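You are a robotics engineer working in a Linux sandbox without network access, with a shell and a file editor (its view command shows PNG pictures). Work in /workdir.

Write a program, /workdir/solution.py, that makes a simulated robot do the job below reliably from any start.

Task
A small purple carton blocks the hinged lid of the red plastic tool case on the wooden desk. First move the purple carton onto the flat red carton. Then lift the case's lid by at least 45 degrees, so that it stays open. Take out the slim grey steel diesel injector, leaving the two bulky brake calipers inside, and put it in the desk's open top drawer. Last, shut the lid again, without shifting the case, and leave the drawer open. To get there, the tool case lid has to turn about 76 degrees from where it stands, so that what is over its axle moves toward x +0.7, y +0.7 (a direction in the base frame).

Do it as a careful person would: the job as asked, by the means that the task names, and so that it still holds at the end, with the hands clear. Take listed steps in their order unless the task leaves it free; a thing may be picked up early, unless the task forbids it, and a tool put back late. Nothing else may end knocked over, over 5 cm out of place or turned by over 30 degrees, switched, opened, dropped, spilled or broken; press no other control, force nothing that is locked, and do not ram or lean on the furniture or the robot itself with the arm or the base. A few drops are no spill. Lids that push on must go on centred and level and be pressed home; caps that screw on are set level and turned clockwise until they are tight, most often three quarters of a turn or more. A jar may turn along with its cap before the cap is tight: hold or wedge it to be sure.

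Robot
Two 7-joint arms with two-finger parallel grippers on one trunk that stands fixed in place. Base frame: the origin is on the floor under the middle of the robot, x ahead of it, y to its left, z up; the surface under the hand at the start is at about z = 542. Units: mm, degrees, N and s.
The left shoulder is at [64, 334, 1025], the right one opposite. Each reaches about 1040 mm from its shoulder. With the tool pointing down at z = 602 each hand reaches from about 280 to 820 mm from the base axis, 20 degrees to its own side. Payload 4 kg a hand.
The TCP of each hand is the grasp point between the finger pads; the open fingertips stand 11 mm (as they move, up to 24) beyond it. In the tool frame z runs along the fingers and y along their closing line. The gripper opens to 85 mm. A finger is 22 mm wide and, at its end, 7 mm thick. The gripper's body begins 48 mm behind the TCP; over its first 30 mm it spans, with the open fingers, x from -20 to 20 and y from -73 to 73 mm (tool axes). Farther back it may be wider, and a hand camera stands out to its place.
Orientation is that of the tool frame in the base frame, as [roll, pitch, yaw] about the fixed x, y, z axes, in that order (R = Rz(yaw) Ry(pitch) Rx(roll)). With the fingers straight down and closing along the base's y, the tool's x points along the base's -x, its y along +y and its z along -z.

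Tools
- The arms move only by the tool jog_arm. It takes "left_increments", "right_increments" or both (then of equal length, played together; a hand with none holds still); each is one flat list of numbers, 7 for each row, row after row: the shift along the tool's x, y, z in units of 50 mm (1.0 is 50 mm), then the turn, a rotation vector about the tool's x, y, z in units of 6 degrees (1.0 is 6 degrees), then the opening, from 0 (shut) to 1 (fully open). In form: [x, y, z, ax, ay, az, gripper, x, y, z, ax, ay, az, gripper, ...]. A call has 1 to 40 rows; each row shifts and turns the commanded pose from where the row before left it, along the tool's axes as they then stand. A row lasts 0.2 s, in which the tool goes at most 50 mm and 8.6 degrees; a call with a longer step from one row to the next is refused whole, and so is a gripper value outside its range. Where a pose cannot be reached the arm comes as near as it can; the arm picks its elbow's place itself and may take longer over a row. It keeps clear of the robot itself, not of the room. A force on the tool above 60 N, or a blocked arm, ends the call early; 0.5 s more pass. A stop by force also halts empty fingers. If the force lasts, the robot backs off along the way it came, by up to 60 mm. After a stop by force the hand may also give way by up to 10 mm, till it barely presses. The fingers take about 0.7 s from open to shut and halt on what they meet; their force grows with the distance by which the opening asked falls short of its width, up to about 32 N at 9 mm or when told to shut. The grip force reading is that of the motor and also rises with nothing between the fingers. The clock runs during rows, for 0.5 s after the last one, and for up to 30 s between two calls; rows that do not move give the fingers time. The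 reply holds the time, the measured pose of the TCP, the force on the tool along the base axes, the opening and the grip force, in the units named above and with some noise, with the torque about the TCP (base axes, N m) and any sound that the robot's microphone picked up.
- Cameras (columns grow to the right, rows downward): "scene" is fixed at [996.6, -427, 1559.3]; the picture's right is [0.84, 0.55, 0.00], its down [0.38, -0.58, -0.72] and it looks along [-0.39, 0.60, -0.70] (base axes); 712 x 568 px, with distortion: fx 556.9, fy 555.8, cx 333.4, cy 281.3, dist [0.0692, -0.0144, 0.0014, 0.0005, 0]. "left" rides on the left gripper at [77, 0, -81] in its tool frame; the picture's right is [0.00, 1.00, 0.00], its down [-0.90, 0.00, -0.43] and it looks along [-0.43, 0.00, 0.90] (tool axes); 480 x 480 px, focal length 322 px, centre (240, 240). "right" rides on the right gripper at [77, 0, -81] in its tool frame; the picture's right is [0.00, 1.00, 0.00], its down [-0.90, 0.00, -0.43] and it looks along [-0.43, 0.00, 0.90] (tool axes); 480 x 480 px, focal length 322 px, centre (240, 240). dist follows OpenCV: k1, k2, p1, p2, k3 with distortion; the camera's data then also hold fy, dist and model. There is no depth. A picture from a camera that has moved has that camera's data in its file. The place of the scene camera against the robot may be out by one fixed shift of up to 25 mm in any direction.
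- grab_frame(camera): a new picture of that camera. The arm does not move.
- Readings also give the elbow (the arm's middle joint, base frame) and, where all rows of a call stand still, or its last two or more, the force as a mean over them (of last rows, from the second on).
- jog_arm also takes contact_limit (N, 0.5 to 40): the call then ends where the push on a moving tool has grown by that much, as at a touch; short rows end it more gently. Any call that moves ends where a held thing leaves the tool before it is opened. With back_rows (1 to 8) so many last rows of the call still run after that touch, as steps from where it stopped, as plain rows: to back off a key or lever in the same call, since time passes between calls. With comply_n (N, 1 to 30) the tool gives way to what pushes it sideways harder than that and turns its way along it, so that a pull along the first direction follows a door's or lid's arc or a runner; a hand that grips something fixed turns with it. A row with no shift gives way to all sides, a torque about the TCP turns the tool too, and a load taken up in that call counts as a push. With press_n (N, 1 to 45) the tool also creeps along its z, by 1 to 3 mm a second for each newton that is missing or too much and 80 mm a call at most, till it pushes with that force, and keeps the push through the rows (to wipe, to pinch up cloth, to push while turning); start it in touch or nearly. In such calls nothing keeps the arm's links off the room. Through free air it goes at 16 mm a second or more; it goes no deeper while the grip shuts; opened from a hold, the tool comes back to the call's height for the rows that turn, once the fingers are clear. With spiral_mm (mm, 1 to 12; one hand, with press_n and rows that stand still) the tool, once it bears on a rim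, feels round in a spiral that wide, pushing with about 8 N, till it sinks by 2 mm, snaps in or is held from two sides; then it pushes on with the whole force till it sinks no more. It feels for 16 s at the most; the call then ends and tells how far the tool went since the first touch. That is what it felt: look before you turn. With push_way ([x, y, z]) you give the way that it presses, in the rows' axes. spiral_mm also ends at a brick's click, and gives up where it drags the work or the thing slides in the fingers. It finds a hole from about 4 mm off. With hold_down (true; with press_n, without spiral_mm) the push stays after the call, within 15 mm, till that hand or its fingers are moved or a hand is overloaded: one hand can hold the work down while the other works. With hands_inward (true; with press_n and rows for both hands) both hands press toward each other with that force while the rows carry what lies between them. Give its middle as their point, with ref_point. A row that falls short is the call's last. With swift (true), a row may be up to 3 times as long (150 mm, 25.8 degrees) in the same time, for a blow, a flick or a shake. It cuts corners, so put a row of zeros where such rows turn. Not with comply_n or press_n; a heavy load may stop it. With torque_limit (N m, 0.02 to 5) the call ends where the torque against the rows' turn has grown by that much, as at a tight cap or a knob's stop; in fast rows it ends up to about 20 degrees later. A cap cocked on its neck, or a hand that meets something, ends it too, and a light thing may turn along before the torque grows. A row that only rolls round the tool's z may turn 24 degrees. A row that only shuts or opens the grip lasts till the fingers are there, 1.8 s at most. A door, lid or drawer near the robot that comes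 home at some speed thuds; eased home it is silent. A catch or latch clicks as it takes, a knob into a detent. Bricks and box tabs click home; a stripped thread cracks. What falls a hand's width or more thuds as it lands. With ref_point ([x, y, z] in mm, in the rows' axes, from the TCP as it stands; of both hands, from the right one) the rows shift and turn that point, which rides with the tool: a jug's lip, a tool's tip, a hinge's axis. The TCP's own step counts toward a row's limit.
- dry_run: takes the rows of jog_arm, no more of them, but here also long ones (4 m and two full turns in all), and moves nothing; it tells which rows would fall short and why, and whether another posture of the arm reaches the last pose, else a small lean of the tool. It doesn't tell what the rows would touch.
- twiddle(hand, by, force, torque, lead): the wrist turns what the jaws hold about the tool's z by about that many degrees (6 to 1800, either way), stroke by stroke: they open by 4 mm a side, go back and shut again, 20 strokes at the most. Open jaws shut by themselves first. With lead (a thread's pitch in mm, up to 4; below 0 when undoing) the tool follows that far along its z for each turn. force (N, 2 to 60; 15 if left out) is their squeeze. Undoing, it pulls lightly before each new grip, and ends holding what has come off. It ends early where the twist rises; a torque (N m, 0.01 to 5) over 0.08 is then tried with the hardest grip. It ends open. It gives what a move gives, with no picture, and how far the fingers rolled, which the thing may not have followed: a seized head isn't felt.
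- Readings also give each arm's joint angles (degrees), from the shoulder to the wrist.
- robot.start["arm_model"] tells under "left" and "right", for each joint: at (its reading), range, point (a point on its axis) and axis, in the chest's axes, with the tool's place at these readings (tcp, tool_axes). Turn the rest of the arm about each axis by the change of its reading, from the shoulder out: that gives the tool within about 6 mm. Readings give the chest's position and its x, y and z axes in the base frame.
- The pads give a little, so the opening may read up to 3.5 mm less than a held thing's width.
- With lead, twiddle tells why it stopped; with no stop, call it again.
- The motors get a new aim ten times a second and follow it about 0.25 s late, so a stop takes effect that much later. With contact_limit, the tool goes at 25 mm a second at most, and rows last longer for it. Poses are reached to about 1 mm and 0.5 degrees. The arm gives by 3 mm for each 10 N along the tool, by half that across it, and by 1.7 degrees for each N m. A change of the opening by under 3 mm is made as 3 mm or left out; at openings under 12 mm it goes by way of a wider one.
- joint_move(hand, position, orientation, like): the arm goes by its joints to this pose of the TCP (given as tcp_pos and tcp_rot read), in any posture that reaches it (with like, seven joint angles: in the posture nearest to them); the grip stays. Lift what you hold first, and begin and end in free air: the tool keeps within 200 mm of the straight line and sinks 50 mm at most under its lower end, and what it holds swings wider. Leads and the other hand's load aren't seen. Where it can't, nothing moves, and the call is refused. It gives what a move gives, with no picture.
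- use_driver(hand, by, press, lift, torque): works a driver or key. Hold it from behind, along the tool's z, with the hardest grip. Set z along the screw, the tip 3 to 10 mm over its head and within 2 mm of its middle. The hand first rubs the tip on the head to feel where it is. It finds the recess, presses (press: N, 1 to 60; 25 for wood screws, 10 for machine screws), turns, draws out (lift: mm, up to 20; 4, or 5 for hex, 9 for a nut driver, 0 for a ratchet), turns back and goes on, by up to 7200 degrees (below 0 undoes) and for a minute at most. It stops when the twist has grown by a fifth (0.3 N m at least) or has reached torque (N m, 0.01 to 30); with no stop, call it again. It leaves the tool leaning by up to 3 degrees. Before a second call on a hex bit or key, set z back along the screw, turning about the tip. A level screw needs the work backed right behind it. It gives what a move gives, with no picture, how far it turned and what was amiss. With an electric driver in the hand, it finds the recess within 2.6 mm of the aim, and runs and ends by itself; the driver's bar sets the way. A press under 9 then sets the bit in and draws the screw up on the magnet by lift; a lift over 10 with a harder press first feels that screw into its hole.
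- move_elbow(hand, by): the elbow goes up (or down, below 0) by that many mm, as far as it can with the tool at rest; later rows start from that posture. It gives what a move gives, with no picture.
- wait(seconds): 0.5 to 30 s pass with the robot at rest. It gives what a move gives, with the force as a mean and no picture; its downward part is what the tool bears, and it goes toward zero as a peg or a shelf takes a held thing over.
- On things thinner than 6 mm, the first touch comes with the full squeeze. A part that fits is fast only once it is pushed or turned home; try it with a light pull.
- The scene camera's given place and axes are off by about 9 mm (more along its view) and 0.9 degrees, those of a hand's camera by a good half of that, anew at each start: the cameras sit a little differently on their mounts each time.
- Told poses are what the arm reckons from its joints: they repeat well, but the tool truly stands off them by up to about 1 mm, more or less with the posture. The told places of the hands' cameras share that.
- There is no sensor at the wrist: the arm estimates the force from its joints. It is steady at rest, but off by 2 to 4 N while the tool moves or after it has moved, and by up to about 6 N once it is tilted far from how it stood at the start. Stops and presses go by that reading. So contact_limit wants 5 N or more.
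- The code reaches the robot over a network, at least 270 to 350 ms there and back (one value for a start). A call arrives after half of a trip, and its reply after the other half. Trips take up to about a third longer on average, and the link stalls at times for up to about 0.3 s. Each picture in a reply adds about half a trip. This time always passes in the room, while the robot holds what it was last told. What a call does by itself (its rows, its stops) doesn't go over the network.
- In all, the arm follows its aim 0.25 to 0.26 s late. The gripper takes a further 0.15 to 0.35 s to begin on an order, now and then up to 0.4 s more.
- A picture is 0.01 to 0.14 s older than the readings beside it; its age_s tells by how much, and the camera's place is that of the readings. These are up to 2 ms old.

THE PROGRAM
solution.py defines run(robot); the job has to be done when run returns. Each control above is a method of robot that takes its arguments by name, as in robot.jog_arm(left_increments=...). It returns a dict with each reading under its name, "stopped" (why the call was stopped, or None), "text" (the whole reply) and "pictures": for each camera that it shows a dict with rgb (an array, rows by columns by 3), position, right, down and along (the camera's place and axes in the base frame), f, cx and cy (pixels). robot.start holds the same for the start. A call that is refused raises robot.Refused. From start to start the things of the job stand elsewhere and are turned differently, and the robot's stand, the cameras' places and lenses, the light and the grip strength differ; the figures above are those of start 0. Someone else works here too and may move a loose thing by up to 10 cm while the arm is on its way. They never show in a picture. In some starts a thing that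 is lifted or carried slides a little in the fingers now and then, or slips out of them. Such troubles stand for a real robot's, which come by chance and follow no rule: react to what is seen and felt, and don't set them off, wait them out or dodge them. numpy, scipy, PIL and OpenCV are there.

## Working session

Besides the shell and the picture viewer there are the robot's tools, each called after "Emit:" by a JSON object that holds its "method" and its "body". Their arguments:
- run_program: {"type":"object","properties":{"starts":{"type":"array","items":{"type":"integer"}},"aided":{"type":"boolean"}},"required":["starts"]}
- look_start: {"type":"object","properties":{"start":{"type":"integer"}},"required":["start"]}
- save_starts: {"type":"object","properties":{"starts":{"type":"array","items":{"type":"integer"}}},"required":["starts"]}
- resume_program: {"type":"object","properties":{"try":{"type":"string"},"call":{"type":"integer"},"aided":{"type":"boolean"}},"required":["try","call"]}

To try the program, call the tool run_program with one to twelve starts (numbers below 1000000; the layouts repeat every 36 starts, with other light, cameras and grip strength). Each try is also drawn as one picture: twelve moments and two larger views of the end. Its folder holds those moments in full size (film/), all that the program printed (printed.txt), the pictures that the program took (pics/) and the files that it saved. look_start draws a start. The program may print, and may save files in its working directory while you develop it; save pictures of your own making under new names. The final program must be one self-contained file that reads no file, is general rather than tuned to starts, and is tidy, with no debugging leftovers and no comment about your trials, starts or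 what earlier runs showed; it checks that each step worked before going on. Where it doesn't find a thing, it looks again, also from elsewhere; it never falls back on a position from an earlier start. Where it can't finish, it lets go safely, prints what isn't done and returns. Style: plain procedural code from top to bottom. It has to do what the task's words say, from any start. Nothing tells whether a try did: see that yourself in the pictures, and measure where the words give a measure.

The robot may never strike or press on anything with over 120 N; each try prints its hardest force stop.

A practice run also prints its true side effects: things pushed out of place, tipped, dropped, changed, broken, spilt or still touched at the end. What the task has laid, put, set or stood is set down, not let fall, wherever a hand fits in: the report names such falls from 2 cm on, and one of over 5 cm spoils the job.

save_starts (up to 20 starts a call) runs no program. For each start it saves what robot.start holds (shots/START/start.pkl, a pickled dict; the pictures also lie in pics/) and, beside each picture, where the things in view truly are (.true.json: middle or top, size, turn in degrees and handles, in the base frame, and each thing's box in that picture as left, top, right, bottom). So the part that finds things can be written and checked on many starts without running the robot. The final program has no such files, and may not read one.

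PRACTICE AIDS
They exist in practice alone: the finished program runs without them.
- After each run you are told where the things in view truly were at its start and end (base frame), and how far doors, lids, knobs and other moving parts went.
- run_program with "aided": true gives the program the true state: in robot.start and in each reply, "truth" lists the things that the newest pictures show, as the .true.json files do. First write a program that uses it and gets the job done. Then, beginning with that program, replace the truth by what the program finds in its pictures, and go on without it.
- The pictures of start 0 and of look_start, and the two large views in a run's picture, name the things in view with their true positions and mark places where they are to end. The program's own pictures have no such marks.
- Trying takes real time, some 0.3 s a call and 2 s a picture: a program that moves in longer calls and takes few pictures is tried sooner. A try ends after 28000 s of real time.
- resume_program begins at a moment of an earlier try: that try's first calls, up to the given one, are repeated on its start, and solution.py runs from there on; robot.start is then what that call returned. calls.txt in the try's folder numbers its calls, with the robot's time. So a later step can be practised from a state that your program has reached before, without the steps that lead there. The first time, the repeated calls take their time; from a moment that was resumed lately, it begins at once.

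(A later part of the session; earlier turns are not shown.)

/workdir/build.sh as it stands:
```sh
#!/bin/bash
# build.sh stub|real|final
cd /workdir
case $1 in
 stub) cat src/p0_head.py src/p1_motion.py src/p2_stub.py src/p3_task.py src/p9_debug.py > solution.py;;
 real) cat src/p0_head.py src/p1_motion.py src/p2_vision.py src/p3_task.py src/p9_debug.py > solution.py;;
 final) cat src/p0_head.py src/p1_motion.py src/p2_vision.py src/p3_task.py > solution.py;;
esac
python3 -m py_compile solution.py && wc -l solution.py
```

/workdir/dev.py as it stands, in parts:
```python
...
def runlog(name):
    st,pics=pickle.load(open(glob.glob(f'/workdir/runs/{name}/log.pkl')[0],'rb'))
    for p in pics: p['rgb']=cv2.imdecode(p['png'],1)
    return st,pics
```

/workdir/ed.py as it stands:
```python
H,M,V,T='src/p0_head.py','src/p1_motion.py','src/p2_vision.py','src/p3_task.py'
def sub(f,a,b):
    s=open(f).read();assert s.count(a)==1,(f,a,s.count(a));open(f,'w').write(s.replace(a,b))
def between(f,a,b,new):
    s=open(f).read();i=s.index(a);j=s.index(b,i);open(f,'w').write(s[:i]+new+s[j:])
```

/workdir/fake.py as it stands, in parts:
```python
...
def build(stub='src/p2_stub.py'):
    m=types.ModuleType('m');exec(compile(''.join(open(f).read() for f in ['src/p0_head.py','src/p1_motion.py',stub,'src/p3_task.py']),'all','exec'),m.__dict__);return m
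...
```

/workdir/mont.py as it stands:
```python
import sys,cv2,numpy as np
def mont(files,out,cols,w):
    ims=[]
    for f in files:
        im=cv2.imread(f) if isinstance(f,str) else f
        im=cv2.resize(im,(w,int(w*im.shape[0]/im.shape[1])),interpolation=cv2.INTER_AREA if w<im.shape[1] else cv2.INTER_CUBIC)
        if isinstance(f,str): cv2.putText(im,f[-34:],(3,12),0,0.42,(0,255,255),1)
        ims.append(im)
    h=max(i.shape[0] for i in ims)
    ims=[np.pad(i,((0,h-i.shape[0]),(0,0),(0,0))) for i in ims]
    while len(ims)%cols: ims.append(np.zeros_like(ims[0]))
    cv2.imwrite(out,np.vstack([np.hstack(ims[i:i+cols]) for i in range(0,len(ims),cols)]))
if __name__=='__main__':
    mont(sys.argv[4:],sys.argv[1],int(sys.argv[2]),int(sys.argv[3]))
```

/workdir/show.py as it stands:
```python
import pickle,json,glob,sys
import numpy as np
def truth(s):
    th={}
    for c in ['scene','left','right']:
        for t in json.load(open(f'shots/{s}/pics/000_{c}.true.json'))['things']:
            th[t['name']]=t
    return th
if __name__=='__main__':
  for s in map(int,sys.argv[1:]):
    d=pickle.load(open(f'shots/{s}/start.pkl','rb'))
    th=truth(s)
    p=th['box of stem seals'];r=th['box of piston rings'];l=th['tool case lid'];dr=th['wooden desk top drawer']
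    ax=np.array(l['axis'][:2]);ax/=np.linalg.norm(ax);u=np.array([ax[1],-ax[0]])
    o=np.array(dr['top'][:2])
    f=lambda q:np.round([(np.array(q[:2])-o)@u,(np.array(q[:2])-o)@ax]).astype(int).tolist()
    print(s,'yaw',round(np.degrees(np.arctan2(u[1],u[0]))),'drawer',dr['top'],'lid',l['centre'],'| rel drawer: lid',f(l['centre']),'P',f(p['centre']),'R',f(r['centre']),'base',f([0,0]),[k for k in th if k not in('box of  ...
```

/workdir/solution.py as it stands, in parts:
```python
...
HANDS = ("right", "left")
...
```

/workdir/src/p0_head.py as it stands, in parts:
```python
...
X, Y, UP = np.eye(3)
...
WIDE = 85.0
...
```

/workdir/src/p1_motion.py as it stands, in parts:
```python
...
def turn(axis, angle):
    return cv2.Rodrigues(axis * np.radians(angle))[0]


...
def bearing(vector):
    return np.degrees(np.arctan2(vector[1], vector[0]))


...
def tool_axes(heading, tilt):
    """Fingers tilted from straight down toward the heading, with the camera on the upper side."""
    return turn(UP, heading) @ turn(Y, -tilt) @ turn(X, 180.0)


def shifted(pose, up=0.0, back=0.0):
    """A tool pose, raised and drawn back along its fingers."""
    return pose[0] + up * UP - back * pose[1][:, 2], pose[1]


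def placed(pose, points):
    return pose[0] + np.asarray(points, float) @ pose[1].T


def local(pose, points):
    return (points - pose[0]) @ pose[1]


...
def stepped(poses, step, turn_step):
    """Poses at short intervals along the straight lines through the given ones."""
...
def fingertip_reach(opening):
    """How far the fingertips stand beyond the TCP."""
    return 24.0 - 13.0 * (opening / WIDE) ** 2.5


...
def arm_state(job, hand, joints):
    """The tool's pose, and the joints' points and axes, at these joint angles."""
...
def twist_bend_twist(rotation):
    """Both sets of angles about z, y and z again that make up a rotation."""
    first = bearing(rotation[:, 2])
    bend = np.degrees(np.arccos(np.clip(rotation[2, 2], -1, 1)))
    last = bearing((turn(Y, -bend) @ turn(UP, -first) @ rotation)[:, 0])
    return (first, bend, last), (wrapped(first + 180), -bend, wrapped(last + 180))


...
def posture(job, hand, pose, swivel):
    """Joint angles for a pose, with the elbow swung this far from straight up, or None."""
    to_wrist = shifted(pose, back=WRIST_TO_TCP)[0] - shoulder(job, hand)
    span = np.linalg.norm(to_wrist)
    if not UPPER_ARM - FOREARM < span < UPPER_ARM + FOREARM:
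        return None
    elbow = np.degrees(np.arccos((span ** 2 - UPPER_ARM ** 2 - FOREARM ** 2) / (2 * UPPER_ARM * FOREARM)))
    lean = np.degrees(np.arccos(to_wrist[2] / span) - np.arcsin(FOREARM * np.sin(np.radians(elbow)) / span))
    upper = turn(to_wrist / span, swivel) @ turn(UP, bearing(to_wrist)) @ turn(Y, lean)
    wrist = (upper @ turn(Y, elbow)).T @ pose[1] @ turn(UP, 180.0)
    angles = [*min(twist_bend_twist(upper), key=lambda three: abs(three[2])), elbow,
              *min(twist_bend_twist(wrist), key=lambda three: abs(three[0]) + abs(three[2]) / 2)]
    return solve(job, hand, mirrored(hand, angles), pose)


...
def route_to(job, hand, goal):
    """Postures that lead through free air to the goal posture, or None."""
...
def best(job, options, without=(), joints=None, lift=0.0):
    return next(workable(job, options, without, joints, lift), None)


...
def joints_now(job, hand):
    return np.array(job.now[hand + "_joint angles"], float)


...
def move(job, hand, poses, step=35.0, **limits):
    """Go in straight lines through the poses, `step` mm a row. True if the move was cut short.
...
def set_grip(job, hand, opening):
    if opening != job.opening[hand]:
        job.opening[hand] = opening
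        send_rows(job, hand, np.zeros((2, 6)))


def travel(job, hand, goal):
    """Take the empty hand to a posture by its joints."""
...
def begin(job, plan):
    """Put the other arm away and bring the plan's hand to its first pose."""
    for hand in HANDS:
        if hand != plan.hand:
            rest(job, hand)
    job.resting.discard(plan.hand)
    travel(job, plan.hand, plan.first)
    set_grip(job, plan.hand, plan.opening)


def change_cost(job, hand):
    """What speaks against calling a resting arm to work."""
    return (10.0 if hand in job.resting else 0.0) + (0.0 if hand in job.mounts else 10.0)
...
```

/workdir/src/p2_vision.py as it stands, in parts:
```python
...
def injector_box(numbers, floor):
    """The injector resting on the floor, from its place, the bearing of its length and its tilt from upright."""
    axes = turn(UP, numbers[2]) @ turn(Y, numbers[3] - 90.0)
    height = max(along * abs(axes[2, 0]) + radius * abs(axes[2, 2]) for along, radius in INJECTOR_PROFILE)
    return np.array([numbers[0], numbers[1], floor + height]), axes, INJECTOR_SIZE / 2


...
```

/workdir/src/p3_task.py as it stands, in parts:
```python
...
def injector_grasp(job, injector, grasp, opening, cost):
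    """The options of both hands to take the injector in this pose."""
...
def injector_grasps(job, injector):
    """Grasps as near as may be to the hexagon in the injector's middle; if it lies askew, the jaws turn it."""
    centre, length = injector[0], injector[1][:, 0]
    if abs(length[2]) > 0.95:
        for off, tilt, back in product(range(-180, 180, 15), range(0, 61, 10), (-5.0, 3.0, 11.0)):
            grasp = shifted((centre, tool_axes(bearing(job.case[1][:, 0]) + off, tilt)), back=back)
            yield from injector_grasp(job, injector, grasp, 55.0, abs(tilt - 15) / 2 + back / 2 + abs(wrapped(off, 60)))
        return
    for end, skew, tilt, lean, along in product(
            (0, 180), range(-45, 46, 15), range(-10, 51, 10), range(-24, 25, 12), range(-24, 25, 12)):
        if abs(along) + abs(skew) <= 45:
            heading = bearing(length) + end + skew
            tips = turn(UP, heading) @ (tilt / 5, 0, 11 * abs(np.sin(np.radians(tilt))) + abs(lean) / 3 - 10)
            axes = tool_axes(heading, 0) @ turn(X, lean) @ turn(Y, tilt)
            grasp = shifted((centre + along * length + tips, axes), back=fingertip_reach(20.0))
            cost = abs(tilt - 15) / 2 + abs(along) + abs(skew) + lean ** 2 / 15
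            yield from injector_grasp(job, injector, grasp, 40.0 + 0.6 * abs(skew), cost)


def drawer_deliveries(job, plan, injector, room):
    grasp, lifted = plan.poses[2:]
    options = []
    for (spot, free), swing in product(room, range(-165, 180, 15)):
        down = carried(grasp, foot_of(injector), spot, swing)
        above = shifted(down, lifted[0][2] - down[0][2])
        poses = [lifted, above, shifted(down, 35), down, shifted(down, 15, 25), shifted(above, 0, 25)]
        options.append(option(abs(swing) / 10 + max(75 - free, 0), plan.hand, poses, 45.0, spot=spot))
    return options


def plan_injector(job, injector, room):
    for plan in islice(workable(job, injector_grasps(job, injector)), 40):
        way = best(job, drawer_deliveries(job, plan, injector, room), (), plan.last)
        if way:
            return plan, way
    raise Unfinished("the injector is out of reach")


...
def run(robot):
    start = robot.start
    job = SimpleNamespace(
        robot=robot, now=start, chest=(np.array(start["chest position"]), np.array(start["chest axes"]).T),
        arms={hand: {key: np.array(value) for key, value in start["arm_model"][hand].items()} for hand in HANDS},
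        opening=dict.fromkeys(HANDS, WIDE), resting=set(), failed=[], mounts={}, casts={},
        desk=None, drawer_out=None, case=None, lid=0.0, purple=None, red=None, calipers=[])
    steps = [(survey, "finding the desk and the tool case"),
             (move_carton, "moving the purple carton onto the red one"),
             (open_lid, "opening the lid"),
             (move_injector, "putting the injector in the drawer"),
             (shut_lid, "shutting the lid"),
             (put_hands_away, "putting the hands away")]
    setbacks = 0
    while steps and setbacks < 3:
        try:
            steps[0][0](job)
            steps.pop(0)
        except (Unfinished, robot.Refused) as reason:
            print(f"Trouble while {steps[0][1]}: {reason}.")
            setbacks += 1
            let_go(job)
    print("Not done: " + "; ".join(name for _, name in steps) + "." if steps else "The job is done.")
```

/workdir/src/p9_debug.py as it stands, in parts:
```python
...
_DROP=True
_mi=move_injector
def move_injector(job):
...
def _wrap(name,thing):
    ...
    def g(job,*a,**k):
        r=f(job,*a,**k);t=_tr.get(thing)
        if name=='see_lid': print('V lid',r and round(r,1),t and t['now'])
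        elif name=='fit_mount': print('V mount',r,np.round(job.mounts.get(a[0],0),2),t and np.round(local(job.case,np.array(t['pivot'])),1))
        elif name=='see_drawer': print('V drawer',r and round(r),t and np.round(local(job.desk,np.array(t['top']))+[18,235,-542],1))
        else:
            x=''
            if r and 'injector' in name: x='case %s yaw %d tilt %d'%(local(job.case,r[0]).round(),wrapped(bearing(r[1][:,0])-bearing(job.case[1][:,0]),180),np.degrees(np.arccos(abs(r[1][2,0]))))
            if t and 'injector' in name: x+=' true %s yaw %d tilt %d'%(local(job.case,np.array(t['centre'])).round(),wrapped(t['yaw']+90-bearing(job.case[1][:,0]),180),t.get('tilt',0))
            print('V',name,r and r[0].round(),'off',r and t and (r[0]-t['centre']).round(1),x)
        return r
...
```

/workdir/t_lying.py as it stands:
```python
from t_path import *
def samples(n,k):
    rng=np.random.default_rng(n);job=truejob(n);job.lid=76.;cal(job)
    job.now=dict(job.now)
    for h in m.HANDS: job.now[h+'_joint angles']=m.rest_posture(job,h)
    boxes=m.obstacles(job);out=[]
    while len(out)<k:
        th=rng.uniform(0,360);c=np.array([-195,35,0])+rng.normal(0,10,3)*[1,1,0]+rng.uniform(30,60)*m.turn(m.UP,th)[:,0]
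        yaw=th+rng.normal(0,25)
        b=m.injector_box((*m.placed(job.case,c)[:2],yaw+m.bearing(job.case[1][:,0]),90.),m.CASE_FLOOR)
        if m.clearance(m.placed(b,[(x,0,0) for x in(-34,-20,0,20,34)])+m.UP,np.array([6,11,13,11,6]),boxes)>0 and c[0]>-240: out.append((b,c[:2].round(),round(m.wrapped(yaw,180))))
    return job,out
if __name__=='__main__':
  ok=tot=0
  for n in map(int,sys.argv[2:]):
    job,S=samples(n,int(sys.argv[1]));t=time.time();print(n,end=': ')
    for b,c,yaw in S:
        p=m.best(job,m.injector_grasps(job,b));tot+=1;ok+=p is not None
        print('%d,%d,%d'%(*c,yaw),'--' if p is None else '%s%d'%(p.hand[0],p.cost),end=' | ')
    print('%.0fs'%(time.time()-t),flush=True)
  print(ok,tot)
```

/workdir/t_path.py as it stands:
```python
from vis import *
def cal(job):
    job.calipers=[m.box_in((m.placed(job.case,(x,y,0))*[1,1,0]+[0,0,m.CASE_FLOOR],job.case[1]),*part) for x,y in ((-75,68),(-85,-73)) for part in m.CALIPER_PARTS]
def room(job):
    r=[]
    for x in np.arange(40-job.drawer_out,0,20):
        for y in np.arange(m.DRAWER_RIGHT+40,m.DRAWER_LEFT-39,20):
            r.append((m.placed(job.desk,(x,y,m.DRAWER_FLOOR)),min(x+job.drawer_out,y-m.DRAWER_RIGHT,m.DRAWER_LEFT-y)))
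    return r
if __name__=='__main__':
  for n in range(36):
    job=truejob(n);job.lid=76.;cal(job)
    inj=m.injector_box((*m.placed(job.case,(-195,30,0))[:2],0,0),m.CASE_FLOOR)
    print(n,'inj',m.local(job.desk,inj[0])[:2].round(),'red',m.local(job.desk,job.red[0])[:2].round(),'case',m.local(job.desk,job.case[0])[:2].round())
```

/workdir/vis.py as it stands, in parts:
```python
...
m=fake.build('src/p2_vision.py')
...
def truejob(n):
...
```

```bash
cd /workdir && export OMP_NUM_THREADS=1 && python3 - <<'E'
from ed import *
between(T,"    for end, skew, tilt, lean, along in product(","def drawer_deliveries",'''    for end, skew, tilt, lean in product((0, 180), range(-45, 46, 15), range(-10, 51, 10), range(-24, 25, 12)):
        heading = bearing(length) + end + skew
        axes = tool_axes(heading, 0) @ turn(X, lean) @ turn(Y, tilt)
        tips = centre + turn(UP, heading) @ (tilt / 5, 0, 11 * abs(np.sin(np.radians(tilt))) + abs(lean) / 3 - 10)
        for along, across in product(range(-24, 25, 12), (-5, 0, 5)):
            if abs(along) + abs(skew) <= 45:
                grasp = shifted((tips + along * length + across * axes[:, 1], axes), back=fingertip_reach(20.0))
                cost = abs(tilt - 15) / 2 + abs(skew) + lean ** 2 / 15 + abs(along) + 8 * abs(across)
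                yield from injector_grasp(job, injector, grasp, 40.0 + 0.6 * abs(skew), cost)


''')
sub(T,"tips + along * length + across * axes[:, 1], axes)","tips + along * length + across * turn(UP, heading)[:, 1], axes)")
E
cat > t_l4.py <<'E'
from t_lying import *
for n,x,y,yaw in ((15,-217,-23,79),(22,-216,-24,-87),(0,-218,17,83),(3,-223,-27,-79),(7,-226,54,-69),(8,-204,91,84),(8,-209,-6,64),(12,-223,8,74),(33,-217,-16,83)):
    job,S=samples(n,1);t=time.process_time()
    b=m.injector_box((*m.placed(job.case,(x,y,0))[:2],yaw+m.bearing(job.case[1][:,0]),90.),m.CASE_FLOOR)
    r=[(m.placed(job.desk,(x,y,m.DRAWER_FLOOR)),90-np.hypot(x+50,y+160)) for x in range(-116,0,20) for y in range(-223,-100,20)]
    try: p,w=m.plan_injector(job,b,r);print(n,p.hand,p.cost,end=' ')
    except m.Unfinished: print(n,'--',m.best(job,m.injector_grasps(job,b)) is not None,end=' ')
    print('%.0fs'%(time.process_time()-t))
E
python3 t_l4.py
```

```text
15 left 128.4295700783819 2s
22 -- False 1s
0 left 78.69496789575464 1s
3 -- False 2s
7 left 110.85996893150087 1s
8 -- False 2s
8 right 106.15629657573294 1s
12 left 79.29980143706902 2s
33 left 130.4737879636987 1s
```

```bash
cd /workdir && export OMP_NUM_THREADS=1 && cat > mkresume.py <<'E'
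"""mkresume.py run call first_step : solution.py that goes on from a logged job state"""
import sys,pickle,base64,os
from dev import runlog
os.system('./build.sh real')
st,pics=runlog(sys.argv[1]);j=next(p for p in pics if p['n']>int(sys.argv[2]))['job']
j={k:v for k,v in j.items() if k not in('opening',)};j['laid']=True
import numpy as np
j['arms']={h:{k:np.array(v) for k,v in st['arm_model'][h].items()} for h in('left','right')}
s=open('solution.py').read()
s=s.replace("    setbacks = 0\n","    import pickle,base64;vars(job).update(pickle.loads(base64.b64decode(%r)));job.opening={h:float(round(start[h+'_opening'])) for h in HANDS};steps=steps[%s:]\n    setbacks = 0\n"%(base64.b64encode(pickle.dumps(j)),sys.argv[3]))
s=s.replace('start["arm_model"][hand].items()','{}.items()')
open('solution.py','w').write(s)
E
grep -B2 LAID runs/022_start15/printed.txt | cut -c1-120; grep -B1 LAID runs/022_start46/printed.txt | cut -c1-120; grep -B1 LAID runs/022_start8/printed.txt | cut -c1-120
```

```text
72 t175 jog r move_injector:1377 [891  58 842] F [-2.  -0.5 -2. ] o 55.2 0.0 err 68.2 dq - 
73 t177 jog r move_injector:1377 [887  63 780] F [-0.4 -1.   5. ] o 55.2 0.1 err 6.7 dq - 
LAID
61 t163 jog r move_injector:1377 [ 578 -595  910] F [ 2.1 -0.8 -2.8] o 55.2 0.1 err 1.3 dq 0.5 
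LAID
58 t157 jog r move_injector:1377 [ 774 -646  909] F [1.3 0.3 0.1] o 55.2 0.3 err 0.6 dq 0.2 
LAID
```

```bash
cd /workdir && export OMP_NUM_THREADS=1 && python3 mkresume.py 022_start15 73 3
```

```text
1437 solution.py
```

Emit:
{"method": "resume_program", "body": {"try": "022_start15", "call": 73, "aided": true}}

```text
start 15: the program ran to its end; ended at 282 s after 38 calls; force stops 0; side effects: none; picture: runs/024_start15/film.png
truly, at the start (base frame, mm): box of stem seals middle [893.0, 43.0, 864.0], turned 65.0 degrees; box of piston rings middle [593.0, 248.0, 757.0], turned 132.0 degrees; tool case lid middle [910.0, 132.0, 830.0], turned to -0.0 degrees (shut 0.0, open 105.0); wooden desk top drawer top [531.0, 45.0, 542.0], turned -45.0 degrees; can of copper grease middle [240.0, 549.0, 1249.0], turned -44.0 degrees; brake caliper middle [356.0, 454.0, 957.0], turned -45.0 degrees
truly, at the end (base frame, mm): box of stem seals middle [594.0, 246.0, 800.0], turned 55.0 degrees; box of piston rings middle [594.0, 248.0, 757.0], turned 132.0 degrees; tool case lid middle [999.0, 221.0, 930.0], turned to 76.3 degrees (shut 0.0, open 105.0); diesel injector middle [866.0, 50.0, 758.0], turned 35.0 degrees; wooden desk top drawer top [531.0, 45.0, 542.0], turned -45.0 degrees
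truly, parts that move: tool case lid turns from 0 (shut) to 105 (open) degrees: -0 at the start, -0 to 76.3 on the way, 76.3 at the end; second spray bottle trigger turns from 0 (shut) to 20 (open) degrees: -0 at the start, -0 to -0 on the way, -0 at the end; wooden desk top drawer slides from 0 (shut) to 332 (open) mm: 260 at the start, 260 to 260 on the way, 260 at the end; wooden desk bottom drawer slides from 0 (shut) to 332 (open) mm: 0 at the start, 0 to 0 on the way, 0 at the end
```

```bash
cd /workdir && grep -v " joi " runs/024_start15/printed.txt | sed -E 's/move_injector:[0-9]+>//g' | cut -c1-200
```

```text
3 t186 jog r look_in_drawer:1272>look_at:431>begin:412>set_grip:378 [397 -65 849] F [-0.7  0.2  0.4] o 85.1 0.0 err 0.2 dq 0.2 
4 pic right look_in_drawer:1272>look_at:432
7 pic right find_injector:1289>look_for_injector:1277>look_at:432
10 pic right find_injector:1289>look_for_injector:1281>look_at:432
V see_injector [865.  50. 760.] off [-1.3  0.4  1.9] case [-217.  -23.  -39.] yaw 78 tilt 81 true [-217.  -24.  -41.] yaw 79 tilt 90
14 joint_move ['move_injector:1382', 'move_injector:1311', 'pick:968', 'begin:411', 'travel:392'] REFUSED it found no way there; nothing moved
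Trouble while putting the injector in the drawer: it found no way there; nothing moved.
18 pic left look_in_drawer:1272>look_at:432
20 pic left find_injector:1289>look_for_injector:1277>look_at:432
22 pic left find_injector:1289>look_for_injector:1281>look_at:432
V see_injector [868.  48. 759.] off [ 1.9 -1.6  0.8] case [-216.  -26.  -40.] yaw 79 tilt 83 true [-217.  -24.  -41.] yaw 79 tilt 90
26 joint_move ['move_injector:1382', 'move_injector:1311', 'pick:968', 'begin:411', 'travel:392'] REFUSED it found no way there; nothing moved
Trouble while putting the injector in the drawer: it found no way there; nothing moved.
30 pic left look_in_drawer:1272>look_at:432
32 pic left find_injector:1289>look_for_injector:1277>look_at:432
34 pic left find_injector:1289>look_for_injector:1281>look_at:432
V see_injector [868.  48. 759.] off [ 1.9 -1.6  0.7] case [-216.  -26.  -40.] yaw 78 tilt 84 true [-217.  -24.  -41.] yaw 79 tilt 90
38 joint_move ['move_injector:1382', 'move_injector:1311', 'pick:968', 'begin:411', 'travel:392'] REFUSED it found no way there; nothing moved
Trouble while putting the injector in the drawer: it found no way there; nothing moved.
Not done: putting the injector in the drawer; shutting the lid; putting the hands away.
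cpu 9
                                                                                                                                                                                                        
```

```bash
cd /workdir && export OMP_NUM_THREADS=1; grep -l REFUSED runs/0[12]*/printed.txt; grep -E "^(1[1-4]|2[3-6]) " runs/024_start15/printed.txt | sed -E 's/move_injector:[0-9]+>//g' | cut -c1-200; cat > /tmp/x.py <<'E'
import sys;sys.path.insert(0,'/workdir')
from vis import *
st,pics=runlog('024_start15');p=[q for q in pics if q['n']==22][0]
job=types.SimpleNamespace(**p['job']);job.now=p['now'];job.arms=truejob(15).arms
b=m.injector_box((868,48,79+m.bearing(job.case[1][:,0]),83.),m.CASE_FLOOR)
r=[(m.placed(job.desk,(x,y,m.DRAWER_FLOOR)),90-np.hypot(x+50,y+160)) for x in range(-116,0,20) for y in range(-223,-100,20)]
pl,w=m.plan_injector(job,b,r);h=pl.hand
q=m.joints_now(job,h);print(h,q,pl.cost)
for s in m.route_to(job,h,pl.first):
    print('stop',s.round())
    for j in np.linspace(q,s,9): 
        a=m.arm_state(job,h,j);print('   ',a[0][0].round(),a[1][3].round(),a[1][5].round())
    q=s
E
python3 /tmp/x.py
```

```text
runs/024_start15/printed.txt
11 t207 joi r pick:968>begin:409>rest:401 [ 594  -89 1215] F [-1.4 -0.1  0.6] o 85.1 0.0 dq 1.1 
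12 t210 joi r pick:968>begin:409>rest:401 [ 261 -210 1328] F [-0.9  2.  -2. ] o 85.1 0.1 dq 0.7 
13 t214 joi l pick:968>begin:411 [ 274  222 1676] F [ 2.4 -2.6 -0.9] o 85.1 0.1 dq 0.2 
14 joint_move ['move_injector:1382', 'move_injector:1311', 'pick:968', 'begin:411', 'travel:392'] REFUSED it found no way there; nothing moved
23 t241 joi l pick:968>begin:411 [ 588  175 1206] F [ 2.6 -0.2 -1. ] o 85.1 0.0 dq 2.9 
24 t244 joi l pick:968>begin:411 [ 247  189 1328] F [ 1.5  0.1 -1.2] o 85.1 0.0 dq 1.2 
25 t248 joi l pick:968>begin:411 [ 272  222 1678] F [ 2.2 -1.  -1.1] o 85.1 0.0 dq 1.0 
26 joint_move ['move_injector:1382', 'move_injector:1311', 'pick:968', 'begin:411', 'travel:392'] REFUSED it found no way there; nothing moved
left [ 28.5  42.6   0.7  85.6  68.   25.6 -90.4] 128.4883890267328
stop [ 37. -22.   0.  75.   0. 100.   0.]
    [754. 101. 929.] [ 313.  199. 1334.] [ 529.   79. 1140.]
    [ 739.  126. 1020.] [ 270.  217. 1371.] [ 508.   78. 1220.]
    [ 704.  148. 1096.] [ 224.  239. 1401.] [ 477.   85. 1297.]
    [ 652.  165. 1157.] [ 176.  265. 1424.] [ 437.   99. 1369.]
    [ 588.  176. 1206.] [ 126.  294. 1439.] [ 388.  120. 1435.]
    [ 514.  180. 1245.] [  77.  325. 1445.] [ 332.  148. 1493.]
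    [ 432.  180. 1278.] [  28.  359. 1443.] [ 270.  184. 1542.]
    [ 342.  181. 1306.] [ -19.  394. 1433.] [ 203.  225. 1579.]
    [ 246.  188. 1328.] [ -63.  429. 1415.] [ 134.  273. 1604.]
stop [-161.  -80.  -87.   35.   57.  -90. -148.]
    [ 246.  188. 1328.] [ -63.  429. 1415.] [ 134.  273. 1604.]
    [ 314.  221. 1490.] [-140.  379. 1391.] [  41.  276. 1626.]
    [ 270.  222. 1679.] [-187.  281. 1362.] [ -34.  200. 1625.]
    [ 186.   93. 1806.] [-176.  157. 1327.] [ -41.   69. 1597.]
    [ 205. -143. 1798.] [ -99.   42. 1287.] [  50.  -65. 1542.]
    [ 390. -335. 1641.] [  33.  -29. 1243.] [ 227. -140. 1465.]
    [ 651. -340. 1382.] [ 194.  -30. 1196.] [ 446. -109. 1368.]
    [ 829. -153. 1107.] [ 346.   46. 1146.] [ 639.   38. 1258.]
    [840. 110. 898.] [ 450.  187. 1094.] [ 748.  275. 1143.]
```

```bash
cd /workdir && export OMP_NUM_THREADS=1 && python3 - <<'E'
from ed import *
sub(M,'''    angles = [*min(twist_bend_twist(upper), key=lambda three: abs(three[2])), elbow,''','''    angles = [*min(twist_bend_twist(upper), key=lambda three: abs(three[0]) / 2 + abs(three[2])), elbow,''')
sub(M,'''    travel(job, plan.hand, plan.first)
    set_grip''','''    try:
        travel(job, plan.hand, plan.first)
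    except (Unfinished, job.robot.Refused):
        job.failed.append(plan.poses[0][0])
        raise
    set_grip''')
E
python3 /tmp/x.py;python3 t_l4.py; python3 mkresume.py 022_start15 73 3
```

```text
15 left 128.4295700783819 2s
22 -- False 1s
0 left 78.69496789575464 2s
3 -- False 2s
7 left 110.85996893150087 1s
8 -- False 2s
8 right 106.15629657573294 1s
12 left 79.29980143706902 2s
33 left 130.4737879636987 1s
1441 solution.pyTraceback (most recent call last):
  File "/tmp/x.py", line 7, in <module>
    pl,w=m.plan_injector(job,b,r);h=pl.hand
         ~~~~~~~~~~~~~~~^^^^^^^^^
  File "all", line 1272, in plan_injector
m.Unfinished: the injector is out of reach
```

Emit:
{"method": "resume_program", "body": {"try": "022_start15", "call": 73, "aided": true}}

```text
start 15: the program ran to its end; ended at 399 s after 81 calls; force stops 0; side effects: none; picture: runs/025_start15/film.png
truly, at the start (base frame, mm): box of stem seals middle [893.0, 43.0, 864.0], turned 65.0 degrees; box of piston rings middle [593.0, 248.0, 757.0], turned 132.0 degrees; tool case lid middle [910.0, 132.0, 830.0], turned to -0.0 degrees (shut 0.0, open 105.0); wooden desk top drawer top [531.0, 45.0, 542.0], turned -45.0 degrees; can of copper grease middle [240.0, 549.0, 1249.0], turned -44.0 degrees; brake caliper middle [356.0, 454.0, 957.0], turned -45.0 degrees
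truly, at the end (base frame, mm): box of stem seals middle [594.0, 246.0, 800.0], turned 55.0 degrees; box of piston rings middle [594.0, 248.0, 757.0], turned 132.0 degrees; tool case lid middle [910.0, 132.0, 830.0], turned to -0.0 degrees (shut 0.0, open 105.0); diesel injector middle [465.0, 22.0, 555.0], turned 98.0 degrees; wooden desk top drawer top [531.0, 45.0, 542.0], turned -45.0 degrees; can of copper grease middle [240.0, 549.0, 1249.0], turned -44.0 degrees; can of copper grease middle [176.0, 612.0, 1249.0], turned -43.0 degrees
truly, parts that move: tool case lid turns from 0 (shut) to 105 (open) degrees: -0 at the start, -0 to 78.3 on the way, -0 at the end; second spray bottle trigger turns from 0 (shut) to 20 (open) degrees: -0 at the start, -0 to -0 on the way, -0 at the end; wooden desk top drawer slides from 0 (shut) to 332 (open) mm: 260 at the start, 260 to 260 on the way, 260 at the end; wooden desk bottom drawer slides from 0 (shut) to 332 (open) mm: 0 at the start, 0 to 0 on the way, 0 at the end
```

```bash
cd /workdir && grep -v " joi \| pic " runs/025_start15/printed.txt | sed -E 's/move_injector:[0-9]+>//g' | cut -c1-200 | head -32
```

```text
3 t187 jog r look_in_drawer:1276>look_at:435>begin:416>set_grip:378 [396 -65 849] F [-0.8  0.   0.3] o 85.1 0.0 err 0.2 dq 2.0 
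V see_injector [865.  51. 761.] off [-1.  -0.3  2.6] case [-217.  -23.  -38.] yaw 80 tilt 79 true [-216.  -23.  -41.] yaw 80 tilt 90
16 t222 jog l pick:972>begin:416>set_grip:378 [836 111 900] F [ 2.   0.4 -0.7] o 58.4 0.1 err 0.8 dq 0.1 
17 t224 jog l pick:973 [847  94 843] F [ 1.2  0.5 -0.2] o 58.4 0.0 err 0.9 dq 1.3 
V follow_injector [870.  51. 761.] off [ 4.2 -0.5  2.6] case [-213.  -26.  -38.] yaw 80 tilt 79 true [-216.  -23.  -41.] yaw 80 tilt 90
19 t228 jog l pick:977 [862  74 784] F [ 0.9  0.3 -0.6] o 58.4 0.1 err 1.1 dq 0.6 
V follow_injector [873.  51. 761.] off [ 7.2 -0.5  2.6] case [-211.  -28.  -38.] yaw 80 tilt 79 true [-216.  -23.  -41.] yaw 80 tilt 90
21 t231 jog l pick:979>set_grip:378 [864  75 790] F [0.5 0.4 5. ] o 0.0 29.9 err 6.0 dq 0.5 
22 t234 jog l pick:983>set_down:958>set_grip:378 [864  75 791] F [ 0.8 -0.2  0. ] o 58.4 0.0 err 0.4 dq 0.2 
23 t236 jog l pick:984 [835 111 894] F [ 1.  -0.7 -1.1] o 58.0 0.0 err 6.5 dq 0.5 
26 t245 jog l find_injector:1293>look_for_injector:1281>look_at:435>begin:416>set_grip:378 [813 106 968] F [-0.1 -0.9 -2.2] o 85.1 0.1 err 0.1 dq 0.0 
V see_injector [872.  50. 759.] off [ 2.  -1.8  1.3] case [-212.  -28.  -40.] yaw -84 tilt 82 true [-212.  -25.  -41.] yaw -84 tilt 90
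33 t264 jog l pick:972>begin:416>set_grip:378 [837  94 897] F [ 1.6 -0.6 -0.1] o 58.0 0.1 err 0.5 dq 0.4 
34 t265 jog l pick:973 [853  79 840] F [ 0.7  0.9 -0.2] o 58.4 0.1 err 0.9 dq 0.9 
V follow_injector [874.  52. 759.] off [3.9 0.  1.3] case [-210.  -28.  -40.] yaw -84 tilt 82 true [-212.  -25.  -41.] yaw -84 tilt 90
36 t269 jog l pick:977 [869  65 781] F [ 0.9 -0.6 -1. ] o 58.0 0.0 err 1.4 dq 0.7 
V follow_injector [877.  53. 759.] off [6.5 0.8 1.3] case [-207.  -29.  -40.] yaw -84 tilt 82 true [-212.  -25.  -41.] yaw -84 tilt 90
38 t272 jog l pick:979>set_grip:378 [870  66 782] F [ 1.2 -1.7  1.2] o 29.7 38.2 err 0.9 dq 0.2 
39 t275 jog l pick:981 [868  65 868] F [ 0.2  0.5 -2.4] o 29.7 37.6 err 0.8 dq 1.3 
40 t279 jog l carry:993 [455  30 868] F [ 2.  -1.8 -2.1] o 29.7 37.9 err 1.4 dq 5.2 
41 t282 jog l carry:993 [455  31 615] F [ 0.6 -0.9 -2. ] o 29.7 38.6 err 2.0 dq 1.2 
42 t288 jog l set_down:956>feel:372 [456  30 579] F [-0.1 -1.2  0.6] o 29.7 38.1 err 19.5 dq 2.8 STOP stopped in row 27 (left hand): the force on the tool changed by as much as was asked; the commande
43 t290 jog l set_down:956>feel:372 [455  30 579] F [-0.2 -1.4  1.5] o 29.7 37.5 err 55.0 dq 7.9 STOP stopped in row 4 (left hand): the force on the tool changed by as much as was asked; the commanded
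44 t292 jog l set_down:958>set_grip:378 [455  30 579] F [ 0.3 -1.6  0.4] o 45.5 0.1 err 0.1 dq 0.1 
45 t296 jog l move_injector:1318 [440  32 889] F [ 0.2 -0.5 -0.5] o 45.5 0.1 err 0.8 dq 1.3 
49 t308 jog l look_in_drawer:1276>look_at:435>begin:416>set_grip:378 [396 -66 849] F [ 1.1  0.3 -1. ] o 85.1 0.0 err 0.3 dq 0.1 
V see_injector [465.  20. 562.] off [ 0.3 -2.3  7.2] case [-519.  241. -237.] yaw -34 tilt 68 true [-518.  243. -244.] yaw -37 tilt 90
V lid 76.6 76.3
56 t330 jog l shut_lid:1217>lower_lid:1180 [ 969  184 1112] F [ 1.  -0.9 -0.8] o 85.1 0.1 err 0.5 dq 0.6 
57 t333 jog l shut_lid:1217>lower_lid:1181 [ 985  200 1093] F [ 0.7 -2.7  1.9] o 85.6 0.0 err 3.6 dq 0.4 
58 t336 jog l shut_lid:1217>lower_lid:1185 [ 934  148 1068] F [ 0.6 -2.2  1.1] o 85.6 0.0 err 0.5 dq 0.7 
59 t339 jog l shut_lid:1217>lower_lid:1185 [ 884  100 1028] F [ 0.2 -0.6 -0.2] o 85.1 0.1 err 2.9 dq 1.1 
```

```bash
cd /workdir && export OMP_NUM_THREADS=1 && (python3 fake.py $(seq 0 17) > /tmp/a.txt 2>&1 & python3 fake.py $(seq 18 35) > /tmp/b.txt 2>&1; wait); cat /tmp/a.txt /tmp/b.txt | grep -c "job is done"; cat /tmp/a.txt /tmp/b.txt | grep -E "Trouble|Error"; cp src/p9_debug.py exp/p9_topple.py; python3 - <<'E'
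from ed import *
between('src/p9_debug.py',"_mi=move_injector","_tr={}",'''_pc=place_carton
def place_carton(job,plan,way):
    # practice only: let the carton go part way, to rehearse finding it again
    if _DROP and not hasattr(job,'laid'):
        job.laid=True
        rng=np.random.default_rng(int(abs(job.case[0][0])*1000));h=plan.hand
        w=stepped(way.poses[:2],10.,3.);f=rng.uniform(.45,1.);p=w[int(f*(len(w)-1))]
        move(job,h,[p],step=25.);set_grip(job,h,WIDE);move(job,h,[shifted(p,40,50)],step=20.)
        print('LAID',f);return
    _pc(job,plan,way)
''')
sub('src/p9_debug.py',"            print('V',name,","            if t and 'purple' in name: x='desk %s yaw %d true %s tilt %s half %s'%(local(job.desk,np.array(t['centre'])).round(),bearing(r[1][:,0]) if r else 0,t['yaw'],t.get('tilt'),r and r[2])\n            print('V',name,")
E
./build.sh real
```

```text
36
1439 solution.py
```

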